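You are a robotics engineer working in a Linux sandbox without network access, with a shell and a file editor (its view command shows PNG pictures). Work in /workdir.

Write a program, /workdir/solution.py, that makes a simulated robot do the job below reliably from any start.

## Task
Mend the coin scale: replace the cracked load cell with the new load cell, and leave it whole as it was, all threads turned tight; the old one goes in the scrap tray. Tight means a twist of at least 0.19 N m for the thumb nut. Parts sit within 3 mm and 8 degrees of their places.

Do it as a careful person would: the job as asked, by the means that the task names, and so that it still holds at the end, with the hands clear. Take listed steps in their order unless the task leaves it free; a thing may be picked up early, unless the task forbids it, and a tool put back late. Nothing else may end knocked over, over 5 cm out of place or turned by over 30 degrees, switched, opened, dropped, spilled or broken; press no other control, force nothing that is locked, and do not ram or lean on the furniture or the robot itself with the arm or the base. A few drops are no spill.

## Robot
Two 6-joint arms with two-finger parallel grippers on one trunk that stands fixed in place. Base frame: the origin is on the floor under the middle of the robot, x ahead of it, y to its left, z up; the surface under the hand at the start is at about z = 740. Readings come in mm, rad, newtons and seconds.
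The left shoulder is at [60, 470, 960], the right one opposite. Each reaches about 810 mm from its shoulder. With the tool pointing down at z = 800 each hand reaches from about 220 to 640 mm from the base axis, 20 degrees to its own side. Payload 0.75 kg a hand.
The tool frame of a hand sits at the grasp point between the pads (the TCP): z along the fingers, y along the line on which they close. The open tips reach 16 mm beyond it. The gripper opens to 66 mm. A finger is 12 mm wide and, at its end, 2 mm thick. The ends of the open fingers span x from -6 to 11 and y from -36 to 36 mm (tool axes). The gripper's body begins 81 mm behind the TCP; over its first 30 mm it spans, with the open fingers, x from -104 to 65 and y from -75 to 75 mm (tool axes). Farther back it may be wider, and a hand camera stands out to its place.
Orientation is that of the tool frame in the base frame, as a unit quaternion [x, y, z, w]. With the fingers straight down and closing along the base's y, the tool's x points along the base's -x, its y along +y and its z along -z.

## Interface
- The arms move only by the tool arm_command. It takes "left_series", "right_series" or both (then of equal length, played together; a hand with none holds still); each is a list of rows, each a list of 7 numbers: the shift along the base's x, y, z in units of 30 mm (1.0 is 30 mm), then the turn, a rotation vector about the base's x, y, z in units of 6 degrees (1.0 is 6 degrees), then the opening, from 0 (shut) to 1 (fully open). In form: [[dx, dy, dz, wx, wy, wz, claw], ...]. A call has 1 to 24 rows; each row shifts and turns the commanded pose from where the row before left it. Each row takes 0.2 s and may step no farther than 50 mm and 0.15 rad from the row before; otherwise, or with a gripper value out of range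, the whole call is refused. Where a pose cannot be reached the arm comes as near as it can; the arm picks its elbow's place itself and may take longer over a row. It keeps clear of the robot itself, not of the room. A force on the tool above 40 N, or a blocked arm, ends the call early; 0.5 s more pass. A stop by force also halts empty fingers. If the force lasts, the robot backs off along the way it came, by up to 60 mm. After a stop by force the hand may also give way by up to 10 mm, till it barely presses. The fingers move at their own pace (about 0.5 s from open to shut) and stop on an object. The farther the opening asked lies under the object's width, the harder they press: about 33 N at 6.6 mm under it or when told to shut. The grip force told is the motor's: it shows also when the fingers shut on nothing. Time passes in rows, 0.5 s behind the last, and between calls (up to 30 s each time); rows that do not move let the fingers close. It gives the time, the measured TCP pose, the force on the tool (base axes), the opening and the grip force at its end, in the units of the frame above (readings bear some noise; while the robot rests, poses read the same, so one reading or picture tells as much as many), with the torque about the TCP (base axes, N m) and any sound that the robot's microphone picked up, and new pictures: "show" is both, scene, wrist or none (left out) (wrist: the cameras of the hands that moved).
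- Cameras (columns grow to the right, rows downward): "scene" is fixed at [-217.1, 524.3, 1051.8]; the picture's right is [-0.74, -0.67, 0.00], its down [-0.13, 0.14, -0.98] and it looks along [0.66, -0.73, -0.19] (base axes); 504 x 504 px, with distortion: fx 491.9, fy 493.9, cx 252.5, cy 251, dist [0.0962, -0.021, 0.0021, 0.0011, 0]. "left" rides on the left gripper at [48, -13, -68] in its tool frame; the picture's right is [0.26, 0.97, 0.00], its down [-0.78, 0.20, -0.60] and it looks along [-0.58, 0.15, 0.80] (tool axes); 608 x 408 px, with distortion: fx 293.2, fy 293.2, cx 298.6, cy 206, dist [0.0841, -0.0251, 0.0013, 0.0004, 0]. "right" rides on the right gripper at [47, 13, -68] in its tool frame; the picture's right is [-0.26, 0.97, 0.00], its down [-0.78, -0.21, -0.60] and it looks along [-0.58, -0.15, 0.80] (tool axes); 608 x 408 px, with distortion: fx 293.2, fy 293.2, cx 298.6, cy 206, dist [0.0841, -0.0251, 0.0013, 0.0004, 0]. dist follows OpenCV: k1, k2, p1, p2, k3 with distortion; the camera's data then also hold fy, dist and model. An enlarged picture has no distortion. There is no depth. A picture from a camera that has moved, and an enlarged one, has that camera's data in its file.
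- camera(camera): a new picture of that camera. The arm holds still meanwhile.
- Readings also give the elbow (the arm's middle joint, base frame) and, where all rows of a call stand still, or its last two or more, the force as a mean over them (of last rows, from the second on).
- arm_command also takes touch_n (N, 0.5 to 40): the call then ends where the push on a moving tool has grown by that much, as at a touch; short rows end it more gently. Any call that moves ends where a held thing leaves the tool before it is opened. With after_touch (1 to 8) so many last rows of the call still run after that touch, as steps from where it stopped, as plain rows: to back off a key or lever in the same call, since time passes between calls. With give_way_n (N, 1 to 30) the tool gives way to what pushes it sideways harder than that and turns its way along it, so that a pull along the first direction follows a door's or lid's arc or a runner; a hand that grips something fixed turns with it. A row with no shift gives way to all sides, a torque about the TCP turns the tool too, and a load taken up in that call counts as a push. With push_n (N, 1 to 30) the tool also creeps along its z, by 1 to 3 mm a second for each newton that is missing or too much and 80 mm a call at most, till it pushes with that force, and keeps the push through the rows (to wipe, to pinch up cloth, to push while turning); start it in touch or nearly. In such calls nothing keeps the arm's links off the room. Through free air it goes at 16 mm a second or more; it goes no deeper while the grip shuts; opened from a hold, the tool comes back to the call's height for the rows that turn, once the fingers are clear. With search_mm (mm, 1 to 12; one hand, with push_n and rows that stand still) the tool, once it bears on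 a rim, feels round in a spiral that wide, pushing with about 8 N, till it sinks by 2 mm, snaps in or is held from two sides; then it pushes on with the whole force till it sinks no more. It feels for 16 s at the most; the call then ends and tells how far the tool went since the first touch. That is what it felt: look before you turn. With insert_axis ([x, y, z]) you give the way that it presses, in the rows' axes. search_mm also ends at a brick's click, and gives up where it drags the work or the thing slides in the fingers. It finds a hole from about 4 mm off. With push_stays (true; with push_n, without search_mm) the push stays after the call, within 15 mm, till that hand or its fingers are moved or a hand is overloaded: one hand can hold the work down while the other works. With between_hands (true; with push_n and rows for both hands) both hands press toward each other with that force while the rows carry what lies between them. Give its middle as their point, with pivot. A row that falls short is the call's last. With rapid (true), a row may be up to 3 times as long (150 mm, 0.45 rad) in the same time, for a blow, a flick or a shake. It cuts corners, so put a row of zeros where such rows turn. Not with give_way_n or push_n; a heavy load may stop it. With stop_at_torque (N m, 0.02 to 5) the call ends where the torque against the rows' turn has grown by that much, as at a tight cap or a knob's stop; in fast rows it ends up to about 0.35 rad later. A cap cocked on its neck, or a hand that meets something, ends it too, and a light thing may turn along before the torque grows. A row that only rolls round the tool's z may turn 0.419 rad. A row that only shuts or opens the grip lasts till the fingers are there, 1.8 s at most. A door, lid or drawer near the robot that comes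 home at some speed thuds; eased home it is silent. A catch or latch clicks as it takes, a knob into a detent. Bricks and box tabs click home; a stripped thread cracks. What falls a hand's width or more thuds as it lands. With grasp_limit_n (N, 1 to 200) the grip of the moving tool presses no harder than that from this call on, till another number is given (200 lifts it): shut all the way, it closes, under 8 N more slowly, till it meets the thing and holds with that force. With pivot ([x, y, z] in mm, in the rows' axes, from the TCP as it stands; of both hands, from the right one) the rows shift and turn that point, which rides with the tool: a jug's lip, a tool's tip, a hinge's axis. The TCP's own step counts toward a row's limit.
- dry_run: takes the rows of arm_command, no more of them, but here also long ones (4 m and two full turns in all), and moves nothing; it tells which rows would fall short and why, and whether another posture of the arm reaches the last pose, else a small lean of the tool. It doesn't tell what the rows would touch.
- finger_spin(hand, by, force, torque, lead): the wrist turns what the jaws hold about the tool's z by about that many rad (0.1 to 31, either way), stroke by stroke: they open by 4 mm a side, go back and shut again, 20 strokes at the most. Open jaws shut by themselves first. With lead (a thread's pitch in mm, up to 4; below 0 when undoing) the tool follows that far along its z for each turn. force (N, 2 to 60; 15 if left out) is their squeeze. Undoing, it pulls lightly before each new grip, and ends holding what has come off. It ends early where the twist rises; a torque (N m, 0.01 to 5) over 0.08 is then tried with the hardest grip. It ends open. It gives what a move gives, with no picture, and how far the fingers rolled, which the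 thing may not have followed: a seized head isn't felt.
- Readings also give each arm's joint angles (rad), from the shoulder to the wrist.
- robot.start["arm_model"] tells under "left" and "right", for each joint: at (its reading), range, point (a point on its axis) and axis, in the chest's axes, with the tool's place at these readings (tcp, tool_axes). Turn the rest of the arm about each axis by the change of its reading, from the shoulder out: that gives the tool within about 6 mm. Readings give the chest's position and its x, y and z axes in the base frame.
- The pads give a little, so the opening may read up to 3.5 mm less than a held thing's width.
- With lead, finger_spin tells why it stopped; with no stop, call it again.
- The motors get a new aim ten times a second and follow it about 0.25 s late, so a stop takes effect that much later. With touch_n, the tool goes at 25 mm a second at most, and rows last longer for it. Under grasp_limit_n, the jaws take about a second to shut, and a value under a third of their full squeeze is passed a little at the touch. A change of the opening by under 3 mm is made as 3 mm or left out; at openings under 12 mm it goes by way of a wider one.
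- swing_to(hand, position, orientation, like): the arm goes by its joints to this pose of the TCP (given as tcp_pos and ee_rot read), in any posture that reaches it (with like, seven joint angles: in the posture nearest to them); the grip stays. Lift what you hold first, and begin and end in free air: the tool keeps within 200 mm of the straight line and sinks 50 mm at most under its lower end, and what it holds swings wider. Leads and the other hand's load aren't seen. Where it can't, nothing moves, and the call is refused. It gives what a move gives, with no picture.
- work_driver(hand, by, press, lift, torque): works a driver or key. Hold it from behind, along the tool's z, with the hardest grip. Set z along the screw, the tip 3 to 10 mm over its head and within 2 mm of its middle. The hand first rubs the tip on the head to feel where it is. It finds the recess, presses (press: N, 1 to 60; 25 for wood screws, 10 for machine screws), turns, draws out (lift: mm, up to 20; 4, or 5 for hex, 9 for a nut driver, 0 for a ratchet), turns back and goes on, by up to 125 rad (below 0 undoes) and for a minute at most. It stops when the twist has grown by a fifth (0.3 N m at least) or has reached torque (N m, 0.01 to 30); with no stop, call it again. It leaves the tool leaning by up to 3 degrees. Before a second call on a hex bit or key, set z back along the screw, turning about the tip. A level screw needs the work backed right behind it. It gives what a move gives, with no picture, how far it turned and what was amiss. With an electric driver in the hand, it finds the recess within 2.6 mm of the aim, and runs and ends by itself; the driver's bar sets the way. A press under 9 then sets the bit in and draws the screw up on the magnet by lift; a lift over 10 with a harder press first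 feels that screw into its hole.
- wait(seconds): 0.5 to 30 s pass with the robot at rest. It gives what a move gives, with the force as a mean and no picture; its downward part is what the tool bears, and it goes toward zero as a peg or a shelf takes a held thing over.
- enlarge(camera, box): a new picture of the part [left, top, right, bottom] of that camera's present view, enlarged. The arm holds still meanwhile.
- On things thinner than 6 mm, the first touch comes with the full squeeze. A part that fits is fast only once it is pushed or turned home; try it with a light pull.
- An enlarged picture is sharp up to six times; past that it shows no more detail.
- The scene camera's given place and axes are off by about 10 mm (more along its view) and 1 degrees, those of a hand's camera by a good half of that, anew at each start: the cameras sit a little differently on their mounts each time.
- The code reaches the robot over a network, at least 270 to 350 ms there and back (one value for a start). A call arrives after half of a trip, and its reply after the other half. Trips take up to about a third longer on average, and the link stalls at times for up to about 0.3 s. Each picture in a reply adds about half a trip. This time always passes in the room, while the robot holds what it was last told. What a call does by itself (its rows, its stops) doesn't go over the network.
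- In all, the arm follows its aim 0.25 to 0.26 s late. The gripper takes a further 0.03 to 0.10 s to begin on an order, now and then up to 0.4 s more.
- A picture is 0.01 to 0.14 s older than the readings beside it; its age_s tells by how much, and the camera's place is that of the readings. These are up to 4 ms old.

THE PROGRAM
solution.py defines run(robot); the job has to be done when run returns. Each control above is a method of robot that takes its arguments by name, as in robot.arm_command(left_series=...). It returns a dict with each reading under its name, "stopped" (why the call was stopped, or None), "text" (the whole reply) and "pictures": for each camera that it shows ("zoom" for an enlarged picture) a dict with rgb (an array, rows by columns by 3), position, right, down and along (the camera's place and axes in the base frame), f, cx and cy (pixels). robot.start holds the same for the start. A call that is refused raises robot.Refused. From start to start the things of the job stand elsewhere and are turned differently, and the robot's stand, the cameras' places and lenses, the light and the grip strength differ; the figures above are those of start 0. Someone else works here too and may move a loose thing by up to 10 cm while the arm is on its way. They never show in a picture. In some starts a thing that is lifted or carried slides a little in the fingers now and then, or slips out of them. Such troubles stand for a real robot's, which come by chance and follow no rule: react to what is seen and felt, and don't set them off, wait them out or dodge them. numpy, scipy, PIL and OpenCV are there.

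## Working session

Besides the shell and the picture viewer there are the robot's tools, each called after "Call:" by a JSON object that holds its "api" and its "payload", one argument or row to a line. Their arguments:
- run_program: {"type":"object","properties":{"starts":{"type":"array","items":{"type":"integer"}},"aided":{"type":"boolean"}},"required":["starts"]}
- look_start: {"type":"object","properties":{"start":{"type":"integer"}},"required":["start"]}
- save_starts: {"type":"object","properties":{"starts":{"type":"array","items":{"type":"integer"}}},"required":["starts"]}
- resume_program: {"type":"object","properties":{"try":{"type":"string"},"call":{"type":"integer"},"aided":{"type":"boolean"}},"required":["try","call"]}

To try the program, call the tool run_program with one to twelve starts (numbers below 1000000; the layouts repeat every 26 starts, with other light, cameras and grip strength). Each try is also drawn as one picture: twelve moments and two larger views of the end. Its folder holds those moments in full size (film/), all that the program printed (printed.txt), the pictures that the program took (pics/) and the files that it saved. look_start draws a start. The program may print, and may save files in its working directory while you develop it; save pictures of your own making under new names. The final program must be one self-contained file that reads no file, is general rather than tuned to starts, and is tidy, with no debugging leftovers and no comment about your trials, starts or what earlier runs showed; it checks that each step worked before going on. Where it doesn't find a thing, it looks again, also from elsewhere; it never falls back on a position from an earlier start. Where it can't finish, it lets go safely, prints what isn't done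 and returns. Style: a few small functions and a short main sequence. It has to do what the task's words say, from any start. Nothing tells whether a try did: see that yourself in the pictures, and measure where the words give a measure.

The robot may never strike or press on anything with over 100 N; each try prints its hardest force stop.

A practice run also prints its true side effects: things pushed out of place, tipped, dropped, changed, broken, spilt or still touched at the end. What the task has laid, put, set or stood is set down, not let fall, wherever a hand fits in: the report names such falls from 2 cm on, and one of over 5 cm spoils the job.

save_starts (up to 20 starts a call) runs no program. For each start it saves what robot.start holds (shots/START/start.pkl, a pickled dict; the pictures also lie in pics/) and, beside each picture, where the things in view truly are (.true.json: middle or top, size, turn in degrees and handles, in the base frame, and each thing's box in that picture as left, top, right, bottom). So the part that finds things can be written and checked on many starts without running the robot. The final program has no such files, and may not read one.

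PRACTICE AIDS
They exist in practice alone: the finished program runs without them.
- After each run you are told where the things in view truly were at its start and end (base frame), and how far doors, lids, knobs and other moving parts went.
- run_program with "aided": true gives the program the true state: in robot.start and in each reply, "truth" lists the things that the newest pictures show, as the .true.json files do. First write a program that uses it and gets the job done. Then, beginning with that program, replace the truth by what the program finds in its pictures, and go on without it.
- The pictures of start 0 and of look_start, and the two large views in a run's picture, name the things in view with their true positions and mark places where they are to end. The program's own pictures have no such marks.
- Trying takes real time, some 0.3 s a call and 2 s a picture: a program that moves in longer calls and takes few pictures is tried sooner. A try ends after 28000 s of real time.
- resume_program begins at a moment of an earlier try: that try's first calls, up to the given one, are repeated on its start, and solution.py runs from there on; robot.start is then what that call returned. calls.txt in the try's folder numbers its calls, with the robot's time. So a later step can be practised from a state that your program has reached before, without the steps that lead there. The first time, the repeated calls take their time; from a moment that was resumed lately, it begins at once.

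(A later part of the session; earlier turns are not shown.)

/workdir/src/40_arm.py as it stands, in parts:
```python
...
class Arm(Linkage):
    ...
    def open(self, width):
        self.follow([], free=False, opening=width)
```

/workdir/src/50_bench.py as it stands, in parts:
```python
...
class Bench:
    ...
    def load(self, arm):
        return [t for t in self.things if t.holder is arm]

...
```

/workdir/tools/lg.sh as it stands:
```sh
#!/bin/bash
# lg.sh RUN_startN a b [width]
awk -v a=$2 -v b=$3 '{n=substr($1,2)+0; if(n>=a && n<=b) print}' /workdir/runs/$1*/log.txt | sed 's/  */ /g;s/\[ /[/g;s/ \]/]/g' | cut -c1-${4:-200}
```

```bash
cd /workdir && grep -E 'ROUTE|SPINNER' runs/025_start58/log.txt | sed 's/  */ /g' | cut -c1-250; echo;  grep -E 'ROUTE|SPINNER' runs/025_start52/log.txt | sed 's/  */ /g'| cut -c1-250; tools/lg.sh 025_start58 272 286
```

```text
[40 83s] ROUTE coin scoop right tilts 0 0 up [0. 0. 1.] [0. 0. 1.] grip at [ -0. -20. 29.9] x [-0. -1. -0.] from [ 0. -25. 61.9 0. 0. 0. ] to [-132. -72. 0. 0. 0. 0.] whole
[55 110s] ROUTE scoop carrier right tilts 0 0 up [0. 0. 1.] [0. 0. 1.] grip at [-0. 0. 21.9] x [-0. 1. -0.] from [ 0. -25. 50. 0. 0. 0.] to [ -4. -160. 0. 0. 0. 0.] whole
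[68 132s] SPINNER left lean 14 span 140 middle 310
[136 320s] SPINNER left lean 20 span 90 middle 315
[242 552s] ROUTE clamp plate left tilts 24 24 up [0. 0. 1.] [0. 0. 1.] grip at [-0. 4.88 21.19] x [-0. 0.91 -0.41] from [ 0. 72. 50. 0. 0. 90.] to [ 36. 200. 0. 0. 0. 90.] whole
[259 579s] ROUTE cracked load cell right tilts 16 16 up [0. 0. 1.] [0. 0. 1.] grip at [ 0. 18.69 21.77] x [-0. 0.96 0.28] from [ 0. 27. 28. 0. 0. 0.] to [-114.88 -251.21 2.38 0. 0. 0.15] whole
[277 615s] ROUTE new load cell left tilts 7 0 up [-0.1 -0. 1. ] [0. 0. 1.] grip at [-0. 22. 21.9] x [-0. 1. -0.] from [-86.95 213.15 2.45 -1.78 7.16 77.72] to [ 0. 27. 28. 0. 0. 0.] whole
[315 706s] ROUTE new load cell left tilts 9 0 up [-0.2 0. 1. ] [0. 0. 1.] grip at [-0. 22. 21.9] x [-0. 1. -0.] from [ 4.37 243.06 -0.45 0.27 9.96 90.28] to [ 0. 27. 28. 0. 0. 0.] whole
[350 793s] ROUTE new load cell left tilts 0 0 up [-0. 0. 1.] [0. 0. 1.] grip at [-0. 22. 21.9] x [-0. 1. -0.] from [ -5.42 289.22 -2.47 0.66 0.35 90.16] to [ 0. 27. 28. 0. 0. 0.] whole
[385 880s] ROUTE new load cell left tilts 0 0 up [-0. -0. 1.] [0. 0. 1.] grip at [-0. 22. 21.9] x [-0. 1. -0.] from [-53.25 193.54 -1.09 -0.56 0.19 0.07] to [-132. 88. 0. 0. 0. 0.] half
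[398 906s] ROUTE new load cell right tilts 7 7 up [-0. -0. 1.] [0. 0. 1.] grip at [ 0. 20.33 22. ] x [-0. 0.99 0.14] from [-132.06 88.32 -0.61 -0.41 0.04 0.16] to [ 0. 27. 28. 0. 0. 0.] whole
[427 951s] ROUTE clamp plate left tilts 23 24 up [0. 0. 1.] [0. 0. 1.] grip at [-0. 4.88 21.19] x [-0. 0.91 -0.41] from [ 36.86 198.77 -0.96 0.06 -0.4 89.97] to [ 0. 72. 50. 0. 0. 90.] whole
[449 989s] SPINNER left lean 20 span 90 middle 315
[581 1227s] SPINNER left lean 14 span 140 middle 310
[669 1417s] SPINNER left lean 14 span 140 middle 310
[669 1417s] SPINNER left lean 26 span 100 middle 310
[699 1465s] ROUTE scoop carrier right tilts 0 0 up [-0. 0. 1.] [0. 0. 1.] grip at [-0. 0. 21.9] x [-0. 1. -0.] from [ -4.3 -159.33 -0.99 0.23 0.3 0.02] to [ 0.35 -25. 50. 0. 0. 0.28] whole
[728 1509s] ROUTE coin scoop right tilts 1 0 up [0. 0. 1.] [0. 0. 1.] grip at [ -0. -20. 29.9] x [-0. -1. -0.] from [-133.64 -72.46 -1.27 0.79 -0.63 0.88] to [ 0.68 -25. 61.9 0. 0. 0.43] whole

[40 93s] ROUTE coin scoop right tilts 0 0 up [0. 0. 1.] [0. 0. 1.] grip at [ -0. -20. 29.9] x [-0. -1. -0.] from [ 0. -25. 61.9 0. 0. 0. ] to [ 4. -184. 0. 0. 0. 0.] whole
[53 120s] ROUTE scoop carrier right tilts 7 7 up [0. 0. 1.] [0. 0. 1.] grip at [ 0. -1.67 22. ] x [-0. 0.99 0.14] from [ 0. -25. 50. 0. 0. 0.] to [ -4. -280. 0. 0. 0. 0.] whole
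[67 147s] SPINNER left lean 0 span 320 middle 305
[107 251s] SPINNER left lean 14 span 150 middle 315
[178 444s] ROUTE clamp plate left tilts 0 0 up [0. 0. 1.] [0. 0. 1.] grip at [-0. 0. 19.4] x [-0. 1. -0.] from [ 0. 72. 50. 0. 0. 90.] to [ -4. 200. 0. 0. 0. 90.] whole
[192 467s] ROUTE cracked load cell right tilts 24 24 up [0. 0. 1.] [0. 0. 1.] grip at [ 0. 17.12 21.21] x [-0. 0.91 0.41] from [ 0. 27. 28. 0. 0. 0.] to [-115.38 -250.35 2.3 0. 0. 0.24] whole
[208 500s] ROUTE new load cell left tilts 4 7 up [-0. 0.1 1. ] [0. 0. 1.] grip at [-0. 9.67 22.85] x [-0. 0.99 -0.14] from [-110.52 243.4 3.97 3.98 0.12 12.06] to [ 0. 27. 28. 0. 0. 0.] whole
[248 563s] ROUTE clamp plate left tilts 8 7 up [ 0. -0. 1.] [0. 0. 1.] grip at [-0. 1.67 20.35] x [-0. 0.99 -0.14] from [ -2.7 200.26 -0.56 -0.12 -0.73 90.4 ] to [ 0. 72. 50. 0. 0. 90.] whole
[278 606s] SPINNER left lean 14 span 150 middle 315
[345 765s] SPINNER left lean 0 span 320 middle 305
[410 889s] SPINNER left lean 0 span 320 middle 305
[462 1011s] SPINNER left lean 0 span 320 middle 305
[462 1011s] SPINNER left lean 14 span 150 middle 315
[504 1090s] ROUTE scoop carrier right tilts 8 7 up [-0. 0. 1.] [0. 0. 1.] grip at [ 0. -1.67 22. ] x [-0. 0.99 0.14] from [ -2.25 -280.18 0.25 0.24 0.43 -0.16] to [ 1.51 -25. 50. 0. 0. 0.24] whole
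[539 1145s] ROUTE coin scoop right tilts 8 7 up [-0. 0. 1.] [0. 0. 1.] grip at [ -0. -21.67 30.85] x [-0. -0.99 -0.14] from [ 3.05 -184.09 -0.07 0.65 0.3 0.6 ] to [ 0.83 -24.99 61.9 0. 0. 0.99] whole
[272 609s] move right 22 to [-114.97 -232.36 65.45] err [-0.63 0.62 -0.14 0.14 -0. 0.17] bend 2.10 F [3.2 2.2 -3.5] M [0.03 0.07 -0.06] w 21.8 
[273 609s] scale not seen, share 0.00 0
[273 609s] spot cracked load cell held True share 0.83 n 343 moved [-0.3 -0. 0.51 0. -0.38 0.33] at [-115.38 -250.66 43.79 -0.17 -0.29 0.35]
[273 609s] spot scrap tray True share 0.67 n 77 moved [-1.08 3.06 0.87 0.15 -0.15 -0.42] at [-115.95 -248.14 -0.75 0.15 -0.15 -0.26]
[274 611s] move right 1 to [-115.86 -229.29 66.83] err [-0.68 -0.83 -0.81 -0.13 -0.03 -0.17] bend 2.10 F [0.3 0. -4.4] M [-0.01 -0.09 0.1] w 21.8 
[275 613s] move right 7 to [-115.86 -229.29 21.83] err [-0.14 0.44 2.18 0.05 0.08 0.05] bend 2.11 F [-4.5 -1.8 9.6] M [-0.19 0.29 -0.01] w 21.8 
[276 615s] move right 3 to [-116. -228.86 55.24] err [0.89 -1.1 -0.55 -0.25 -0.23 -0.34] bend 2.10 F [-0.6 0. -4.3] M [0. -0.07 0.04] w 33.7 {'opening': np.int64(34)} 
[277 615s] scale not seen, share 0.00 0
[277 615s] spot cracked load cell True share 0.84 n 337 moved [0.12 0.26 0.32 -0.29 1. -0.19] at [-116.16 -247.49 2.74 -0.29 1. -0.41]
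[277 615s] === snapshot s6
[277 615s] DONE 6 scrap cracked load cell
[277 615s] ROUTE new load cell left tilts 7 0 up [-0.1 -0. 1.] [0. 0. 1.] grip at [-0. 22. 21.9] x [-0. 1. -0.] from [-86.95 213.15 2.45 -1.78 7.16 77.72] to [0. 27. 28. 0. 0. 0.] whole
[279 624s] move right 31 to [-191.95 -389.39 221.] err [0.03 0.6 -0.11 -0. -0.11 -0.2] bend 2.13 F [1. 1.1 -2.4] M [0.03 -0.04 -0.09] w 33.7 
[280 629s] move left 22 to [-107.52 225.16 60.7] err [1.15 1.68 -0.92 0.15 0.18 -0.09] bend 1.67 F [-2. 3.2 0.2] M [0.06 0.03 -0.11] w 35.3 
[281 629s] scale not seen, share 0.00 0
[281 629s] spot new load cell True share 0.83 n 320 moved [-0.65 -1.72 -2.74 0.35 -6.29 -0.66] at [-85.55 213.42 -0.38 0.39 0.87 77.19]
[282 631s] move left 5 to [-106.71 218.92 44.14] err [-0.68 0.56 -0.15 0.05 0.17 0.09] bend 1.57 F [-3.1 4.4 0.7] M [-0.03 0. -0.02] w 35.3 
[283 631s] scale not seen, share 0.00 0
[283 631s] spot new load cell True share 0.82 n 425 moved [0.39 0.17 -0.01 0.46 -0.7 0.1] at [-85.58 214.13 -0.39 0.46 -0.7 77.29]
[284 633s] move left 3 to [-106.93 218.67 21.69] err [-0.69 1.52 -1.27 -0.04 -0.01 -0.03] bend 1.57 F [-2.8 3.7 1.9] M [0.01 0.09 0.01] w 35.3 
[285 634s] move left 1 to [-107. 218.82 20.41] err [-0.34 -0.01 -0.09 0.11 0.16 -0.05] bend 1.57 F [-1.5 1.6 0.] M [0.09 0. 0.02] w 35.3 
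[286 636s] open left 0 -> 21.4 32.9 F [-0.5 1.1 0.1] M [0. 0.11 -0.03] at [-106.98 218.97 20.34]
```

```bash
cd /workdir && tools/lg.sh 025_start52 67 80 170 | grep -E 'move|SPIN'; echo; tools/lg.sh 025_start52 345 372 170 | grep -E 'move|SPIN|OVER|scale'
```

```text
[67 147s] spot scoop carrier True share 0.77 n 125 moved [0.17 0.2 -0.11 0.24 0.43 -0.2] at [-2.25 -280.18 0.25 0.24 0.43 -0.16]
[67 147s] SPINNER left lean 0 span 320 middle 305
[68 153s] move right 23 to [-199.47 -429.52 221.] err [0.69 1.74 1.02 0.01 0.06 -0.16] bend 2.15 F [3.3 1. 1.6] M [0.05 -0.05 -0.07] w 42.5 
[69 159s] move left 23 to [-28. 72. 104.] err [-0.18 0.1 1.08 0.03 -0.19 0.11] bend 0.77 F [-5.4 7.2 0.3] M [-0.05 0. 0.08] w 40.0 
[70 159s] spot thumb nut True share 0.73 n 114 moved [0.13 0. -0.27 0.1 -0.17 0.] at [-27.86 72.01 58.53 0.1 -0.17 0.]
[71 161s] move left 2 to [-28.02 72.02 92.79] err [0. -0.31 1.24 0.08 0.12 -0.26] bend 0.79 F [-5.7 7. -0.9] M [0.04 0.02 -0.01] w 40.0 
[72 161s] spot thumb nut True share 0.75 n 114 moved [0.22 -0.07 0.35 0.23 -0.07 -0.] at [-27.78 71.95 58.89 0.23 -0.07 -0.]
[73 163s] move left 3 to [-28.02 72.02 78.66] err [-0.05 -0.66 1.16 0.01 0.03 -0.02] bend 0.81 F [-2.2 3.1 0.6] M [0. 0.04 -0.05] w 40.0 
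[74 166s] move left 7 to [-28.12 72.11 80.21] err [0.85 -0.06 -0.08 -0.15 -0.27 -0.87] bend 0.81 F [1.7 -1.8 0.6] M [-0.04 0. -0.43] w 24.2 {'opening': 0} 
[75 170s] move left 13 to [-28.09 71.97 80.27] err [0.05 -0.83 0.55 -0.26 -0.09 -0.61] bend 0.82 F [2.5 -3. 0.4] M [0. 0.02 -0.07] w 24.2 {'opening': None} 
[76 174s] move left 14 to [-28.06 72.02 80.59] err [-0.8 0.49 0.01 0.09 0.19 0.14] bend 0.82 F [-0.3 1.1 0.1] M [0.07 0.06 0.07] w 38.1 {'opening': np.float64(38.0)} 
[77 174s] spot thumb nut True share 0.76 n 114 moved [0.02 -0.14 0.85 -0.12 0.27 -0.] at [-28.01 71.84 59.74 -0.12 0.27 -0.]
[78 179s] move left 14 to [-28.09 72.05 80.47] err [-0.16 0.06 0.82 -0.15 -0.05 -0.62] bend 0.82 F [-3.2 3.6 0.4] M [0.09 -0.15 -0.1] w 24.8 {'opening': 0} 
[79 183s] move left 14 to [-28.08 72.08 81.29] err [-0.26 -0.17 -0.87 -0.06 0.04 0.2] bend 0.82 F [3.8 -4.5 -0.9] M [0. 0.04 0.06] w 37.8 {'opening': np.float64(38.0)} 
[80 183s] spot thumb nut True share 0.76 n 114 moved [0.02 -0.07 0.79 -0.21 0.15 -0.] at [-28. 71.91 60.52 -0.21 0.15 -0.]

[345 765s] scale left share 0.79 miss [-0.16 -0.16 -0.86 -0.1 -0.01 -0.33] sd [0.44 0.4 0.52 0.5 0.34 0.34] 
[345 765s] spot thumb nut True share 0.71 n 116 moved [0.78 0.62 -0.27 0.11 0.5 0.] at [28.73 72.63 58.88 0.11 0.5 0.]
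[345 765s] SPINNER left lean 0 span 320 middle 305
[346 769s] move left 13 to [-2.55 150.35 44.39] err [1.47 -1.26 0.18 0.25 -0. 0.16] bend 1.09 F [0.2 -0.4 1.4] M [0.04 0.02 -0.05] w 41.2 
[347 769s] scale left share 0.81 miss [0.34 0.62 -1.26 -0.03 0.05 -0.27] sd [11.3 2.23 14.23 3.75 3.8 0.32] 
[347 769s] spot thumb nut True share 0.79 n 114 moved [-0.16 1.36 0.84 0.28 -0.18 1.33] at [-4.13 150.7 -0.28 0.28 -0.18 66.33]
[348 771s] move left 2 to [-3.97 150.55 34.08] err [0.42 -1. 0.22 -0.24 0.14 -0.01] bend 1.10 F [-3.6 5.7 1.8] M [0.06 0.03 -0.07] w 41.2 
[349 771s] scale left share 0.81 miss [0.55 -0.45 -0. 0.01 0.01 -0.21] sd [14.78 1.73 18.93 3.86 3.81 0.26] 
[349 771s] spot thumb nut True share 0.77 n 114 moved [-0.04 0.16 -0.52 0.03 0.02 0.79] at [-4.28 150.7 -0.8 0.03 0.02 67.12]
[350 774s] move left 3 to [-4.22 150.72 18.94] err [-1.2 0.02 -1.17 0.25 0.35 0.01] bend 1.11 F [-5.6 3.8 2.2] M [0.03 0. -0.06] w 41.2 
[352 777s] move left 4 to [-5.38 150.28 33.49] err [1.74 -1.44 0.36 -0.21 -0.22 -0.01] bend 1.10 F [2.1 -3.5 -3.4] M [-0.07 -0.04 -0.02] w 24.8 
[353 777s] scale left share 0.80 miss [0.36 0.29 0.01 -0. 0. -0.14] sd [16.19 1.71 19.36 3.87 3.84 0.26] 
[353 777s] spot thumb nut held True share 0.69 n 98 moved [0.27 -0. 0.11 -0.06 -0.18 -0.05] at [-3.47 149.65 14.5 0.32 -0.05 67.11]
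[354 781s] move left 10 to [-27.65 71.36 101.35] err [2.25 1.35 -0.43 0.07 0.04 -0.21] bend 0.77 F [-5.3 8.1 -0.5] M [0. -0.06 -0.05] w 24.8 
[355 781s] scale left share 0.72 miss [0.24 0.79 0.24 -0.27 0.62 -0.1] sd [0.4 0.32 0.39 0.3 0.27 0.18] 
[355 781s] spot thumb nut held True share 0.64 n 103 moved [-0.95 0.02 -0.86 0.25 6.08 -0.01] at [-25.43 72.85 82.73 0.06 6.1 104.87]
[356 784s] move left 5 to [-27.55 70.41 90.1] err [-0.26 0.75 0.01 -0.04 -0.17 0.15] bend 0.61 F [-5.8 8.5 0.] M [0. 0.04 -0.02] w 24.2 
[357 784s] scale left share 0.75 miss [0.37 -1.36 1.03 0.99 0.07 -0.22] sd [0.3 0.35 0.47 0.34 0.31 0.23] 
[357 784s] spot thumb nut held True share 0.70 n 96 moved [0.31 -0.12 -0.74 0.35 1.13 -0.18] at [-27.48 71.28 72.78 -0.45 0.85 105.14]
[358 786s] move left 1 to [-28.03 71.16 90.48] err [0.68 -1.03 -0.1 -0.22 -0.18 0.13] bend 0.61 F [3.6 -4.4 -1.2] M [-0.04 0.01 0.03] w 24.2 
[359 786s] move left 1 to [-28.02 71.14 90.36] err [-0.1 -0.12 0.35 -0.06 0.01 -0.17] bend 0.61 F [-2.5 4.5 -0.4] M [-0.04 -0.01 0.07] w 24.2 
[360 786s] scale left share 0.74 miss [-0.23 -0.68 0.49 0.72 -0.2 -0.07] sd [0.32 0.35 0.47 0.33 0.31 0.24] 
[360 786s] spot thumb nut held True share 0.69 n 94 moved [-0.24 -0.04 0.39 0.19 -0.32 -0.19] at [-28.45 72.11 72.72 -0.27 0.11 104.97]
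[361 786s] scale left share 0.74 miss [0.22 -0.49 0.56 0.45 -0.02 -0.03] sd [0.32 0.34 0.46 0.33 0.31 0.23] 
[361 786s] spot thumb nut held True share 0.70 n 95 moved [0.11 -0.14 -0.18 0.15 0.24 -0.15] at [-28.22 71.85 73.03 -0.26 0.26 105.09]
[361 786s] OVER thumb nut depth 3 [-0.22 -0.15 8.23 -0.19 -0.31 0.09]
[362 790s] move left 4 to [-28.16 70.74 80.51] err [1.33 -0.73 3.94 -0.33 -0.33 -0.01] bend 0.61 F [-6.4 7.1 4.1] M [-0.18 -0.03 -0.04] w 24.2 
[363 790s] scale left share 0.74 miss [-0.1 -0.69 1.07 0.83 -0.25 -0.08] sd [0.27 0.39 0.55 0.38 0.32 0.22] 
[363 790s] spot thumb nut held True share 0.67 n 96 moved [-0.4 -0.29 -0.41 -0.23 5.28 0.07] at [-26.54 69.9 67.19 0.05 5.51 105.03]
[363 790s] OVER thumb nut depth 3 [1.46 -2.1 2.39 -5.33 -1.38 0.03]
[364 795s] move left 16 to [-28.13 70.71 80.5] err [1.42 -0.66 4.05 -0.2 -0.13 0.04] bend 0.59 F [-2.6 2.1 5.2] M [-0.06 0.11 0.] w 24.2 
[365 795s] scale left share 0.74 miss [-0.14 -0.72 0.95 0.67 -0.21 -0.09] sd [0.27 0.39 0.57 0.38 0.32 0.22] 
[365 795s] spot thumb nut held True share 0.69 n 95 moved [-0.03 -0.33 -0.18 -0.08 0.38 0.11] at [-26.46 69.78 67.45 0.16 5.64 105.02]
[365 795s] OVER thumb nut depth 3 [1.54 -2.22 2.65 -5.49 -1.31 0.02]
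[366 800s] move left 16 to [-28.02 70.66 80.47] err [1.37 -0.97 4.09 -0.21 0.03 0.11] bend 0.57 F [-1.5 1.4 5.5] M [-0.04 0.32 -0.07] w 24.2 
[367 800s] scale left share 0.75 miss [-0.1 -0.35 0.69 0.66 -0.14 -0.05] sd [0.27 0.39 0.54 0.38 0.32 0.22] 
[367 800s] spot thumb nut held True share 0.69 n 96 moved [-0.06 -0.32 -0.12 0.03 0.17 0.04] at [-26.48 69.75 67.52 0.43 5.52 105.07]
[367 800s] OVER thumb nut depth 3 [1.52 -2.25 2.72 -5.44 -1.02 0.07]
[368 803s] move left 3 to [-26.7 69.89 96.82] err [0.45 -0.5 -0.7 0.18 0.08 0.12] bend 0.54 F [0. -0.8 -3.] M [-0.06 -0.03 0.04] w 24.2 
[369 803s] scale left share 0.75 miss [0.45 -0.25 0.06 0.01 0.14 -0.06] sd [0.34 0.39 0.5 0.34 0.31 0.23] 
[369 803s] spot thumb nut held True share 0.72 n 96 moved [-0.33 -0.24 0.5 0.07 0.03 -0.03] at [-25.91 69.44 78.54 0.45 5.44 105.19]
[370 805s] move left 5 to [-27.78 70.31 88.83] err [1.43 -0.82 -0.97 -0.12 -0.15 -0.05] bend 0.32 F [-7.3 10.2 -0.8] M [-0.07 0.02 -0.04] w 24.2 
[371 805s] scale left share 0.74 miss [-0.47 -0.16 0.55 0.56 -0.3 -0.26] sd [0.3 0.39 0.53 0.37 0.28 0.25] 
[371 805s] spot thumb nut held True share 0.68 n 96 moved [0.15 -0.27 -0.23 0.18 -0.01 0.12] at [-26.8 71.45 70.62 -0.3 0.3 104.79]
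[372 807s] move left 1 to [-27.82 70.25 87.92] err [0.92 -0.58 1.43 -0.09 -0.22 0.05] bend 0.31 F [-3.2 4.6 -0.6] M [-0.05 -0.02 -0.06] w 24.2 
```

```bash
cd /workdir && cat > tmp/er.py <<'E'
import pickle,sys,numpy as np
np.set_printoptions(suppress=True,precision=3,linewidth=200)
for n in sys.argv[1:]:
    L=pickle.load(open(f'/workdir/runs/025_start{n}/log.pkl','rb'))
    for e in L:
        if e['kind']=='snap' and e['tag'] in('s0','s4','s8','s9'):
            for a in e['state']['arms'][:2]:
                print(n,e['tag'],a['name'],a['errors'][:6],a['errors'][6:12].round(1),a['errors'][12:18].round(1),a['errors'][18:].round(1)) if a['name']=='left' else 0
print(a['upper'],a['fore'],a['hand'],a['shoulder'][:3,3])
E
python3 tmp/er.py 52 53 58 59 62 63
```

```text
52 s0 left [ 0.017 -0.    -0.001 -0.056  0.054  0.043] [28.4 -6.1  1.2 -0.1  0.1  0.8] [ 0.  -0.2  0.2 -0.2 -0.   0. ] [-0.  0. -0.  0.  0.  0.]
52 s4 left [ 0.017  0.001 -0.005 -0.056  0.06   0.046] [28.4 -7.2 -0.4 -0.1  0.1  0.9] [ 0.2  0.   0.3 -0.2 -0.1  0. ] [-0.  -1.5 -0.6 -0.1  0.   0.2]
52 s8 left [ 0.016  0.001 -0.004 -0.056  0.058  0.047] [29.5 -6.4  0.6 -0.2  0.1  0.9] [ 0.1  0.1  0.4 -0.1 -0.1  0.1] [ 0.3  0.4 -0.3 -0.  -0.3 -0.1]
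52 s9 left [ 0.017  0.003 -0.006 -0.059  0.059  0.05 ] [29.8 -5.1  0.6 -0.1  0.2  1.6] [ 0.   0.1  0.4 -0.1 -0.   0.1] [-0.3 -0.1 -0.3 -0.   0.1 -0. ]
53 s0 left [-0.012 -0.     0.002  0.028 -0.011 -0.045] [-8.3 -4.8  0.3  0.1  0.1 -1.7] [-0.   0.1 -0.  -0.3 -0.1 -0.1] [-0.  0. -0.  0.  0. -0.]
53 s4 left [-0.006  0.001  0.001  0.027 -0.009 -0.045] [-9.3 -8.7  0.5  0.  -0.  -2.1] [-0.2  0.   0.1 -0.2 -0.1 -0.1] [ 1.3 -1.1 -0.8 -0.1  0.2  0.2]
53 s8 left [-0.004  0.004 -0.     0.027 -0.009 -0.045] [-10.2  -8.8   1.6   0.   -0.1  -2.1] [-0.2  0.1  0.2 -0.2 -0.1 -0.1] [-0.4  0.2  0.3 -0.1 -0.1 -0. ]
53 s9 left [-0.004  0.002  0.004  0.027 -0.011 -0.046] [-10.4  -9.    1.9  -0.   -0.   -1.8] [-0.1  0.1  0.4 -0.2 -0.1 -0.1] [ 0.1 -0.   0.1  0.   0.  -0.2]
58 s0 left [ 0.004  0.002 -0.002  0.027  0.002  0.043] [-0.3 -4.8  0.5  0.1  0.   2.3] [-0.5 -0.3  0.   0.1 -0.2  0. ] [-0. -0. -0.  0.  0.  0.]
58 s4 left [ 0.009  0.007 -0.014  0.018  0.018  0.044] [ 0.1 -9.1 -0.7 -0.4  0.   1.5] [-0.1  0.1 -0.5 -0.3 -0.2  0. ] [-0.3 -0.1 -0.1  0.   0.  -0.2]
58 s8 left [ 0.01   0.007 -0.01   0.017  0.017  0.046] [ 0.1 -9.7  1.  -0.5 -0.2  1.6] [-0.1 -0.  -0.5 -0.2 -0.1  0. ] [-0.   0.1 -0.   0.1 -0.1 -0.1]
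58 s9 left [ 0.009  0.008 -0.01   0.018  0.017  0.046] [ 0.7 -8.   1.1 -0.4 -0.2  1.6] [ 0.   0.  -0.4 -0.2 -0.2  0. ] [-0.3  0.1 -0.1 -0.2  0.1 -0. ]
59 s0 left [-0.006  0.009 -0.011  0.041  0.025 -0.027] [ -6.2 -17.8   1.1   0.1   0.1  -0.9] [ 0.1 -0.4 -0.4 -0.   0.1 -0. ] [ 0. -0.  0. -0. -0.  0.]
59 s4 left [-0.006  0.007 -0.013  0.037  0.033 -0.023] [ -5.1 -19.2  -1.2   0.1   0.3  -0.5] [ 0.1  0.2 -0.4 -0.2 -0.2 -0. ] [-0.  0.  0. -0.  0.  0.]
59 s8 left [-0.003  0.002 -0.004  0.038  0.029 -0.023] [ -6.6 -21.   -1.    0.1   0.3  -0.8] [-0.   0.1 -0.  -0.2 -0.2 -0. ] [-0.1  0.1  0.4  0.1 -0.1  0. ]
62 s0 left [-0.003  0.003 -0.01  -0.006 -0.027 -0.017] [-8.2 11.6  2.  -0.2  0.4 -1.4] [-0.5 -0.1  0.   0.2 -0.3 -0. ] [ 0. -0. -0.  0.  0.  0.]
62 s4 left [-0.003  0.003 -0.01  -0.006 -0.027 -0.017] [-8.2 11.6  2.  -0.2  0.4 -1.4] [-0.5 -0.1  0.   0.2 -0.3 -0. ] [ 0. -0. -0.  0.  0.  0.]
62 s8 left [ 0.004  0.003 -0.012 -0.014 -0.025 -0.012] [-10.   10.5   0.9  -0.4   0.4  -1.9] [-0.3 -0.   0.1 -0.1 -0.2 -0. ] [0.5 0.2 0.1 0.1 0.2 0.2]
62 s9 left [ 0.004  0.003 -0.012 -0.014 -0.025 -0.012] [-10.   10.5   0.9  -0.4   0.4  -1.9] [-0.3 -0.   0.1 -0.1 -0.2 -0. ] [0. 0. 0. 0. 0. 0.]
63 s0 left [ 0.008  0.001 -0.008 -0.051 -0.036  0.007] [-2.1 24.6  0.9 -0.2  0.3 -0.6] [-0.1  0.6  0.2 -0.2 -0.1  0. ] [-0.  0. -0.  0.  0. -0.]
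63 s4 left [ 0.011 -0.003 -0.01  -0.052 -0.032  0.008] [-1.6 23.2 -1.8  0.   0.5 -1.2] [ 0.1  0.2  0.7 -0.2 -0.3  0. ] [ 0.5 -0.8  0.2 -0.1  0.1  0.1]
63 s8 left [ 0.01  -0.002 -0.011 -0.053 -0.032  0.01 ] [-0.6 23.8 -1.8  0.   0.5 -1. ] [-0.1  0.2  0.7 -0.1 -0.2  0. ] [ 0.9  0.3  0.5 -0.1  0.3 -0.1]
63 s9 left [ 0.005 -0.    -0.015 -0.057 -0.028  0.014] [ 3.7 24.5 -1.9  0.   0.6 -0.1] [-0.2  0.1  0.6 -0.2 -0.1  0. ] [ 0.2 -0.5 -0.2  0.2  0.2  0. ]
305.84195264874967 299.92994181975234 199.75132039613655 [  60.  -469.9  960.1]
```

```bash
cd /workdir && cat tools/show.py; cat tools/dev.py | head -50
```

```text
"""show.py run [calls...] : overlays of the fits"""
import sys,glob,pickle,cv2,numpy as np,os
d=sorted(glob.glob(f'/workdir/runs/{sys.argv[1]}*'))[0];L=pickle.load(open(d+'/log.pkl','rb'))
K=float(os.environ.get('K',1));N=int(os.environ.get('N',3));OFF=int(os.environ.get('OFF',0));RAW=os.environ.get('RAW')
shots=[e['call'] for e in L if e['kind']=='shot'];fs=sorted([f for f in glob.glob(d+'/pics/*.png') if not os.path.basename(f).startswith('000_')],key=lambda f:int(os.path.basename(f).split('_')[0]))
files=dict(zip(shots,fs[len(fs)-len(shots):]))
calls=[]
for a in sys.argv[2:]:
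    if '-' in a: x,y=map(int,a.split('-'));calls+=[c for c in sorted(files) if x<=c<=y]
    else: calls.append(int(a))
ims=[]
for c in calls:
    im=cv2.imread(files[c]);im=((im/255.)**0.8*255).astype(np.uint8);im=cv2.resize(im,None,fx=K,fy=K,interpolation=cv2.INTER_CUBIC);t=str(c)
    for i,e in enumerate([e for e in L if e['kind']=='fit' and e['call']==c]):
        t+=' %.2f'%e['share']
        if not RAW:
          for p in (e['px']+0.5)*K-0.5: cv2.circle(im,tuple(np.round(p*16).astype(int)),10,[(0,0,255),(255,0,255),(0,255,255),(255,255,0)][i%4],-1,cv2.LINE_AA,4)
    cv2.putText(im,t,(5,20),0,0.6,(0,0,0),4);cv2.putText(im,t,(5,20),0,0.6,(0,255,255),1)
    if os.environ.get('CROP'):
        x0,y0,x1,y1=[int(int(v)*K) for v in os.environ['CROP'].split(',')];im=np.ascontiguousarray(im[y0:y1,x0:x1]);cv2.putText(im,t,(5,20),0,0.6,(0,0,0),4);cv2.putText(im,t,(5,20),0,0.6,(0,255,255),1)
    ims.append(im)
H=max(i.shape[0] for i in ims);W=max(i.shape[1] for i in ims);ims=[cv2.copyMakeBorder(i,0,H-i.shape[0],0,W-i.shape[1],0) for i in ims]
while len(ims)%N: ims.append(ims[0]*0)
cv2.imwrite('/workdir/tmp/a.png',np.vstack([np.hstack(ims[i:i+N]) for i in range(0,len(ims),N)]))
import sys,glob,pickle,json,os
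_src=''.join(open(f).read()+'\n\n' for f in sorted(glob.glob('/workdir/src/*.py')))
exec(compile(_src,'srcall','exec'))
np.set_printoptions(suppress=True,precision=2,linewidth=200)
def draw(photo,items,k=2,gamma=0.8,crop=None):
    im=((photo.rgb[...,::-1]/255.)**gamma*255).astype(np.uint8)
    im=cv2.resize(im,None,fx=k,fy=k,interpolation=cv2.INTER_CUBIC)
    cols=[(0,0,255),(0,255,255),(255,0,255),(255,255,0),(0,255,0),(255,128,0),(255,255,255)]
    for i,it in enumerate(items):
        shape,T=it[:2];bl=it[2] if len(it)>2 else ()
        _,px,n,w=photo.outline(shape,T,bl)
        for p in (px+0.5)*k-0.5: cv2.circle(im,tuple(np.round(p*16).astype(int)),12,cols[i%7],-1,cv2.LINE_AA,4)
    if crop: im=im[crop[1]*k:crop[3]*k,crop[0]*k:crop[2]*k]
    return im
def tile(ims,n,out='/workdir/tmp/a.png'):
    H=max(i.shape[0] for i in ims); W=max(i.shape[1] for i in ims)
    ims=[cv2.copyMakeBorder(i,0,H-i.shape[0],0,W-i.shape[1],0) for i in ims]
    while len(ims)%n: ims.append(ims[0]*0)
    cv2.imwrite(out,np.vstack([np.hstack(ims[i:i+n]) for i in range(0,len(ims),n)]))
def label(im,t):
    im=np.ascontiguousarray(im);cv2.putText(im,str(t),(5,20),0,0.6,(0,0,0),4);cv2.putText(im,str(t),(5,20),0,0.6,(0,255,255),1);return im
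def rectify(photo,T,o,ex,ey,rx,ry,k=8,grid=10,gamma=0.8):
    """plane o+a*ex+b*ey of the frame T (->camera)"""
    a=np.arange(rx[0],rx[1],1/k);b=np.arange(ry[1],ry[0],-1/k)
    A,B=np.meshgrid(a,b);P=np.array(o)+A.reshape(-1,1)*ex+B.reshape(-1,1)*ey
    uv=photo.project(carry(T,P)).astype(np.float32).reshape(*A.shape,2)
    im=cv2.remap(((photo.rgb[...,::-1]/255.)**gamma*255).astype(np.uint8),uv[...,0],uv[...,1],cv2.INTER_CUBIC)
    ov=im.copy()
    for g in np.arange(np.ceil(rx[0]/grid)*grid,rx[1],grid):
        u=int(round((g-rx[0])*k));cv2.line(ov,(u,0),(u,im.shape[0]),(0,0,255),1);cv2.putText(im,'%g'%g,(u+2,12),0,0.4,(0,255,255),1);cv2.putText(ov,'%g'%g,(u+2,12),0,0.4,(0,255,255),1)
    for g in np.arange(np.ceil(ry[0]/grid)*grid,ry[1],grid):
        v=int(round((ry[1]-g)*k));cv2.line(ov,(0,v),(im.shape[1],v),(0,0,255),1);cv2.putText(im,'%g'%g,(2,v-2),0,0.4,(0,255,255),1);cv2.putText(ov,'%g'%g,(2,v-2),0,0.4,(0,255,255),1)
    return cv2.addWeighted(im,0.6,ov,0.4,0)
def TT(p,R):
    T=np.eye(4);T[:3,:3]=R;T[:3,3]=p;return T
def merge(items):
    class S(Shape):
        def __init__(s): pass
    m=S();m.planes=[];m.corners=[]
    m.points=np.vstack([carry(T,s.points) for s,T in items]);m.steps=np.vstack([s.steps@T[:3,:3].T for s,T in items]);m.normals=np.vstack([s.normals@T[:3,:3].T for s,T in items]);m.sharp=np.concatenate([s.sharp for s,T in items])
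    for s,T in items: m.planes+=[p@inv(T) for p in s.planes]
    return m
def lock(ph,shape,T0,c=(0,50,60),bl=(),spread=[20,20,20,5,5,5],reach=70):
    best=None;c=carry(T0,[c])[0]
    for dz in (-15,0,15):
      for rz in (-4,0,4):
        T=pose(c/norm(c)*dz+c,(0,0,rz))@pose(-c)@T0;sc,sh=scan(ph,shape,T,bl,reach,3)
        T=pose(np.r_[sh*c[2]/ph.focus[0],0])@T
        r=settle([(ph,shape,bl,SAME)],T,T0,spread,widths=(8,6,4,3,2,2,1.4,1,1))
        if best is None or r[1]>best[1]: best=r
```

```bash
cd /workdir && K=2.2 N=3 CROP=180,90,450,330 python3 tools/show.py 025_start52 353 355 357 361 363 367
```

```text
(no output)
```

View /workdir/tmp/a.png

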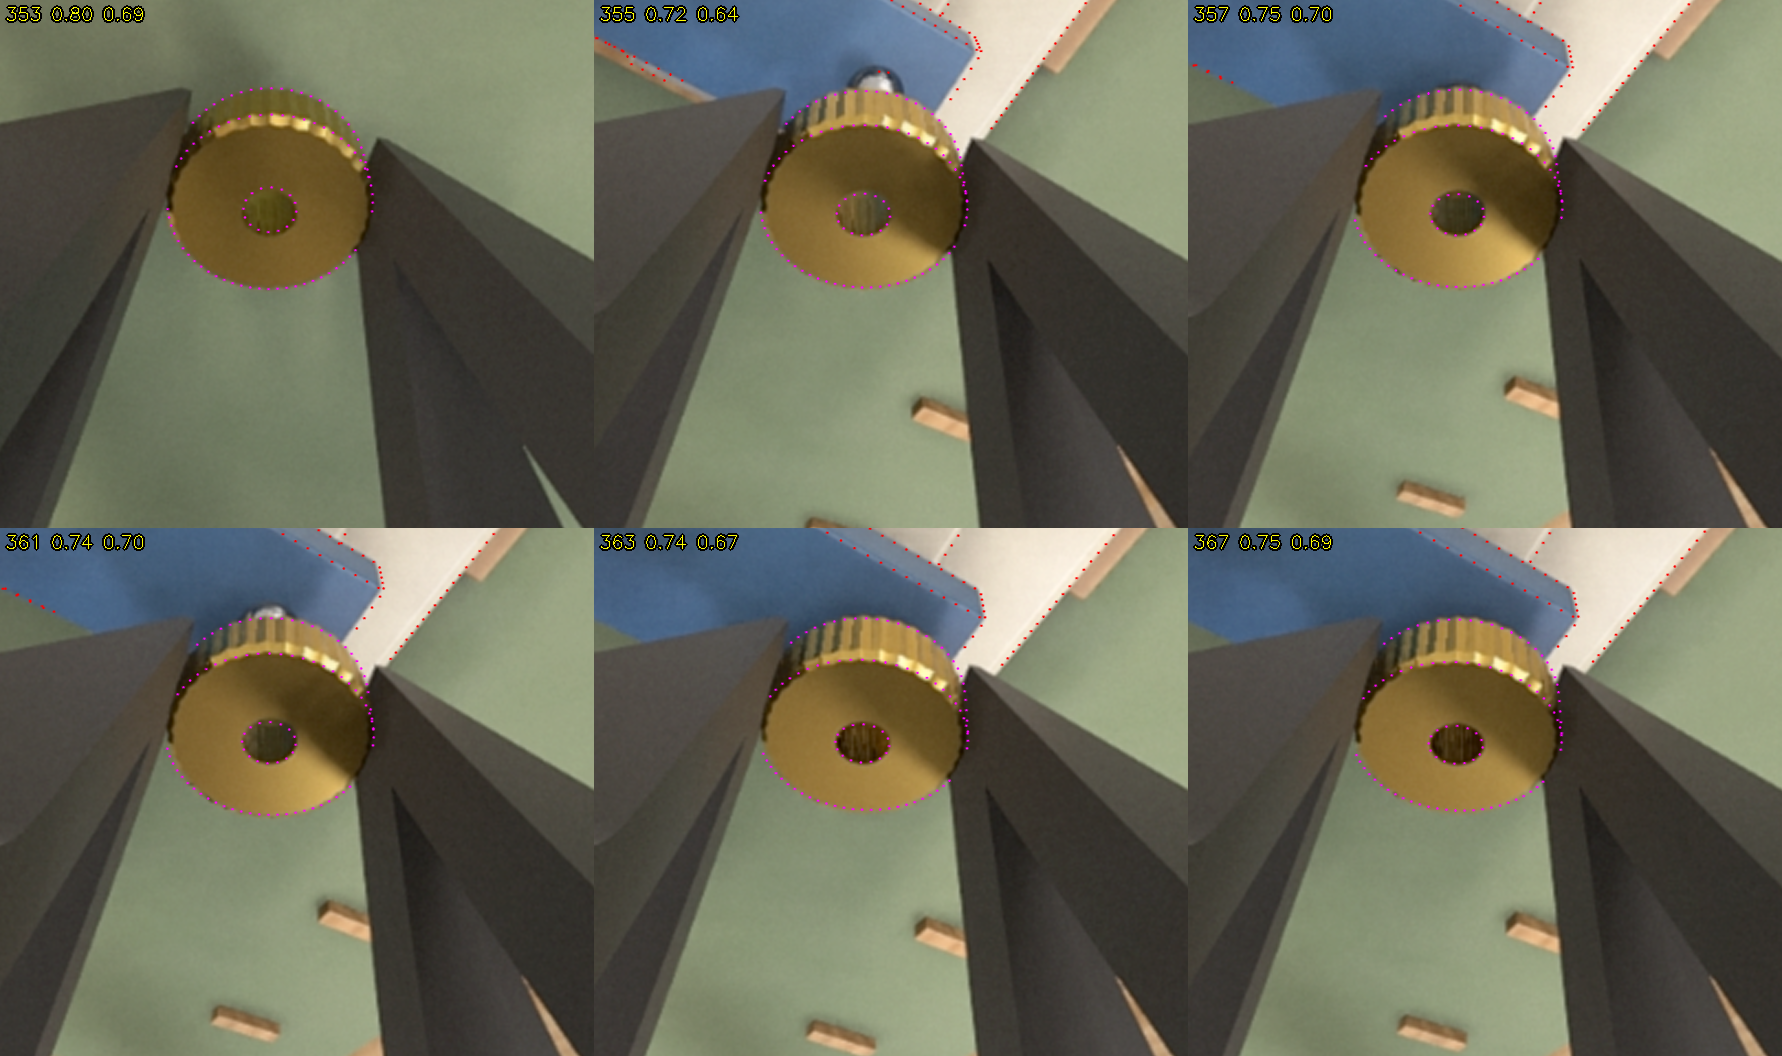

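```bash
cd /workdir && for n in 52 53 54 55 56 57 58 59 60 61 62 63; do echo == $n; grep -E 'OVER thumb|SPINNER|TROUBLE' runs/025_start$n/log.txt | awk '/SPINNER/{s=$4" "$6;next} /TROUBLE/{print "  T";next} {print s,$0}' | sed 's/OVER thumb nut depth 3//;s/  */ /g;s/\[ /[/g;s/ \]/]/g;s/ [0-9]*s\]/]/' | head -14 | cut -c1-100; done
```

```text
== 52
left 14 [291] [0.61 -0.34 6.03 0.33 0.32 0.3]
left 14 [293] [1.09 0.68 -0.91 0.56 0.42 0.42]
left 0 [361] [-0.22 -0.15 8.23 -0.19 -0.31 0.09]
left 0 [363] [1.46 -2.1 2.39 -5.33 -1.38 0.03]
left 0 [365] [1.54 -2.22 2.65 -5.49 -1.31 0.02]
left 0 [367] [1.52 -2.25 2.72 -5.44 -1.02 0.07]
left 0 [376] [-0.34 -0.14 5.38 0.04 0.1 -0.18]
left 0 [378] [1.24 -2.24 2.4 -4.56 -1.4 -0.31]
left 0 [380] [1.19 -2.17 2.42 -4.71 -1.24 -0.17]
left 0 [382] [1.28 -2.31 2.63 -4.7 -1.2 -0.18]
 T
left 0 [424] [0.23 -0.84 6.62 0.31 -0.28 -0.01]
left 0 [426] [0.74 -0.39 1.03 0.06 -0.21 -0.07]
== 53
left 0 [318] [0.33 -0.09 8.05 -2.05 -0.69 0.41]
left 0 [320] [1.25 -1.02 1.53 -4.45 -2.61 0.47]
left 0 [322] [1.45 -1.13 1.67 -5.17 -3.33 0.59]
left 0 [324] [1.48 -1.16 1.68 -5.29 -3.43 0.5]
 T
left 0 [374] [0.35 0.41 4.92 0.08 -0.72 0.23]
left 0 [376] [0.44 0.17 0.21 -0.04 -0.83 0.13]
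left 0 [428] [0.24 -0.64 6.91 -0.05 -0.31 -0.17]
left 0 [430] [0.54 -0.28 0.69 -0.13 -0.49 -0.07]
 T
== 54
 T
 T
right 26 [457] [-0.1 -0.25 5.83 0.16 -0.34 0.14]
right 26 [459] [2.28 0.81 5.64 0.34 -0.84 0.04]
right 26 [461] [3.12 -0.83 5.72 -0.39 -0.78 0.27]
right 26 [463] [3.23 -0.71 5.68 -0.27 -0.82 0.23]
right 26 [474] [-0.11 -0.2 5.22 0.12 0.36 0.17]
right 26 [476] [1.47 1.02 4.97 -1.05 -0.09 0.29]
right 26 [478] [2.93 1.17 4.93 -2.95 0.22 0.35]
right 26 [480] [-0.28 -2.99 1.96 -3.58 0.7 0.56]
right 26 [492] [-0.07 -0.15 5.73 -0.24 -0.12 0.2]
right 26 [494] [1.53 0.79 5.63 0.24 -0.5 0.36]
right 26 [496] [2.53 0.07 5.44 0.16 -0.44 0.27]
right 26 [498] [-0.32 -3.97 2.39 -3.13 0.23 0.59]
== 55
left 0 [262] [-0.53 -0.02 6.76 -0.09 -0.15 0.18]
left 0 [264] [0.31 0.24 0.21 -0.33 -0.48 0.17]
left 0 [323] [0.37 0.18 7.92 0.05 0.51 0.01]
left 0 [325] [0.1 0.22 0.11 0.17 0.18 0.02]
 T
== 56
 T
right 26 [400] [-0.34 -0.12 7.7 0.53 0.18 0.29]
right 26 [402] [0.29 -0.51 0.41 0.33 0.03 0.19]
right 14 [511] [0.39 -0.26 7.94 -0.2 0.16 0.11]
right 14 [513] [1.57 -1.49 1.79 -3.43 -1.53 -0.15]
right 14 [515] [1.59 -1.82 1.94 -3.44 -1.46 -0.26]
right 14 [517] [1.29 -1.27 1.58 -3.19 -1.22 -0.04]
right 14 [526] [0.15 -0.29 5.85 -0.07 0.12 -0.42]
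right 14 [528] [1.51 -2.22 1.98 -3.37 -1.27 -0.35]
right 14 [530] [1.71 -3.05 2.5 -3.9 -1.84 -0.36]
right 14 [532] [2.09 -3.76 2.98 -3.92 -1.78 -0.04]
 T
 T
 T
== 57
left 14 [286] [-0.6 -0.25 8. 0.39 1.04 0.01]
left 14 [288] [0.52 0.64 -0.86 1.32 -0.37 -0.04]
left 0 [375] [-0.28 0.61 6.84 -0. 0.3 0.32]
left 0 [377] [0.08 -0.21 1.21 -0.35 -0.14 0.15]
== 58
 T
 T
 T
left 20 [474] [0.09 -0.11 6.92 -0.11 0.07 -0.09]
left 20 [476] [0.31 0.36 -0.1 0.48 -0.88 -0.31]
left 14 [596] [-0.42 -0.16 5.97 -0.29 0.89 -0.25]
left 14 [598] [-0.37 0.49 0.48 0.18 0.43 -0.38]
== 59
 T
left 14 [292] [0.2 -0.03 5.97 -0.44 0.66 -0.07]
left 14 [294] [-1.41 -1.46 1.62 -2.54 4.3 0.]
left 14 [296] [-1.63 -1.79 1.86 -2.73 4.55 -0.11]
left 14 [298] [-2.11 -2.18 2.25 -2.68 4.77 0.01]
 T
 T
 T
left 14 [341] [-0.05 -0.05 7.05 0.15 0.68 0.04]
left 14 [343] [0. -1.59 -0.57 -0.29 0.57 -0.07]
 T
== 60
 T
 T
 T
left 26 [505] [-0.58 -0.39 8.54 0.25 0.82 -0.01]
left 26 [507] [1.27 -1.33 5.38 -0.35 0.62 0.57]
left 26 [509] [2.56 -3.8 5.23 -0.47 0.4 0.17]
left 26 [511] [2.85 -2.09 5.21 -0.05 1.38 -0.15]
left 26 [516] [0.53 0.35 7.68 -0.11 0.06 -0.04]
left 26 [518] [2.18 -0.17 4.74 0.09 1.25 -0.08]
left 26 [520] [3.01 -3.67 5.26 -0.73 1.48 -0.11]
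left 26 [522] [5.83 -3.25 2.57 -0.46 1.74 -0.59]
left 26 [530] [0.74 0.05 5.27 0.5 0.92 -0.11]
left 26 [532] [1.06 -1.19 5.34 0.05 1.9 -0.17]
left 26 [534] [2.2 -2.73 5.29 0.08 2.37 -0.16]
== 61
left 20 [264] [-0.3 -0.18 8.95 -0.11 0.1 -0.04]
left 20 [266] [-2.98 -2.65 2.53 -1.95 3.82 -0.27]
left 20 [268] [-3.02 -2.63 2.56 -1.92 3.77 -0.33]
left 20 [270] [-2.84 -2.56 2.44 -1.51 3.82 -0.06]
left 20 [283] [0.06 -0.03 7.01 0.16 -0.23 -0.03]
left 20 [285] [1.15 0.15 5.05 0.4 -0.85 0.26]
left 20 [287] [0.21 -0.58 0.57 0.57 -0.09 -0.21]
 T
left 0 [383] [-0.48 0.14 5.67 0.46 -0.28 0.17]
left 0 [385] [0.82 -0.62 0.71 -0.14 -0.14 0.1]
 T
== 62
 T
right 26 [404] [0.11 0.33 6.51 0.39 -0.17 0.31]
right 26 [406] [0.79 1.03 5.13 0.56 -0.3 0.56]
right 26 [408] [1.64 1.74 4.91 0.81 0.04 0.48]
right 26 [410] [0.3 0.57 0.28 0.53 -0.33 0.4]
right 14 [516] [0.82 -0.01 7.49 -0.02 -0.46 -0.25]
right 14 [518] [1.76 -2.61 2.68 -3.55 -2.49 -0.42]
right 14 [520] [1.74 -2.82 2.8 -3.67 -2.31 -0.7]
right 14 [522] [1.63 -2.34 2.49 -3.29 -2.58 -0.67]
right 14 [529] [0.23 0.58 6.65 0.04 -0.22 -0.11]
right 14 [531] [1.32 0.18 4.91 0.09 -0.9 -0.35]
right 14 [533] [1.95 -2.43 2.55 -3.33 -2.22 -0.25]
right 14 [535] [1.89 -2.07 2.77 -3.09 -2.57 -0.3]
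right 14 [540] [-0.15 0.22 6.03 0.25 -0.38 -0.01]
== 63
left 14 [272] [0.53 -0.3 7.3 -0.05 0.03 0.11]
left 14 [274] [1.12 0.34 -0.01 -0.11 0.88 0.25]
left 0 [373] [0.66 -0.04 7.85 -0.18 0.26 0.19]
left 0 [375] [2.27 -1.11 2.97 -0.74 -0.38 0.17]
left 0 [377] [2.28 -1.14 2.94 -1.18 0.09 0.62]
left 0 [379] [2.48 -1.72 2.59 -5.73 -1.08 0.51]
left 0 [389] [0.51 0.49 7.04 -1.74 -0.53 -0.04]
left 0 [391] [2.69 -2.1 2.97 -4.92 -1.42 -0.03]
left 0 [393] [2.61 -2.19 3.02 -5.12 -1.37 0.03]
left 0 [395] [2.55 -2.26 2.92 -5.39 -0.87 -0.11]
left 0 [405] [-0.11 0.04 5.77 -3.43 -2.41 -0.23]
left 0 [407] [2.5 -1.95 3.66 -0.53 -1.89 -0.2]
left 0 [409] [2.27 -1.73 3. -0.82 -1.72 -0.07]
left 0 [411] [2.55 -1.82 2.59 -4.34 -2.17 -0.06]
```

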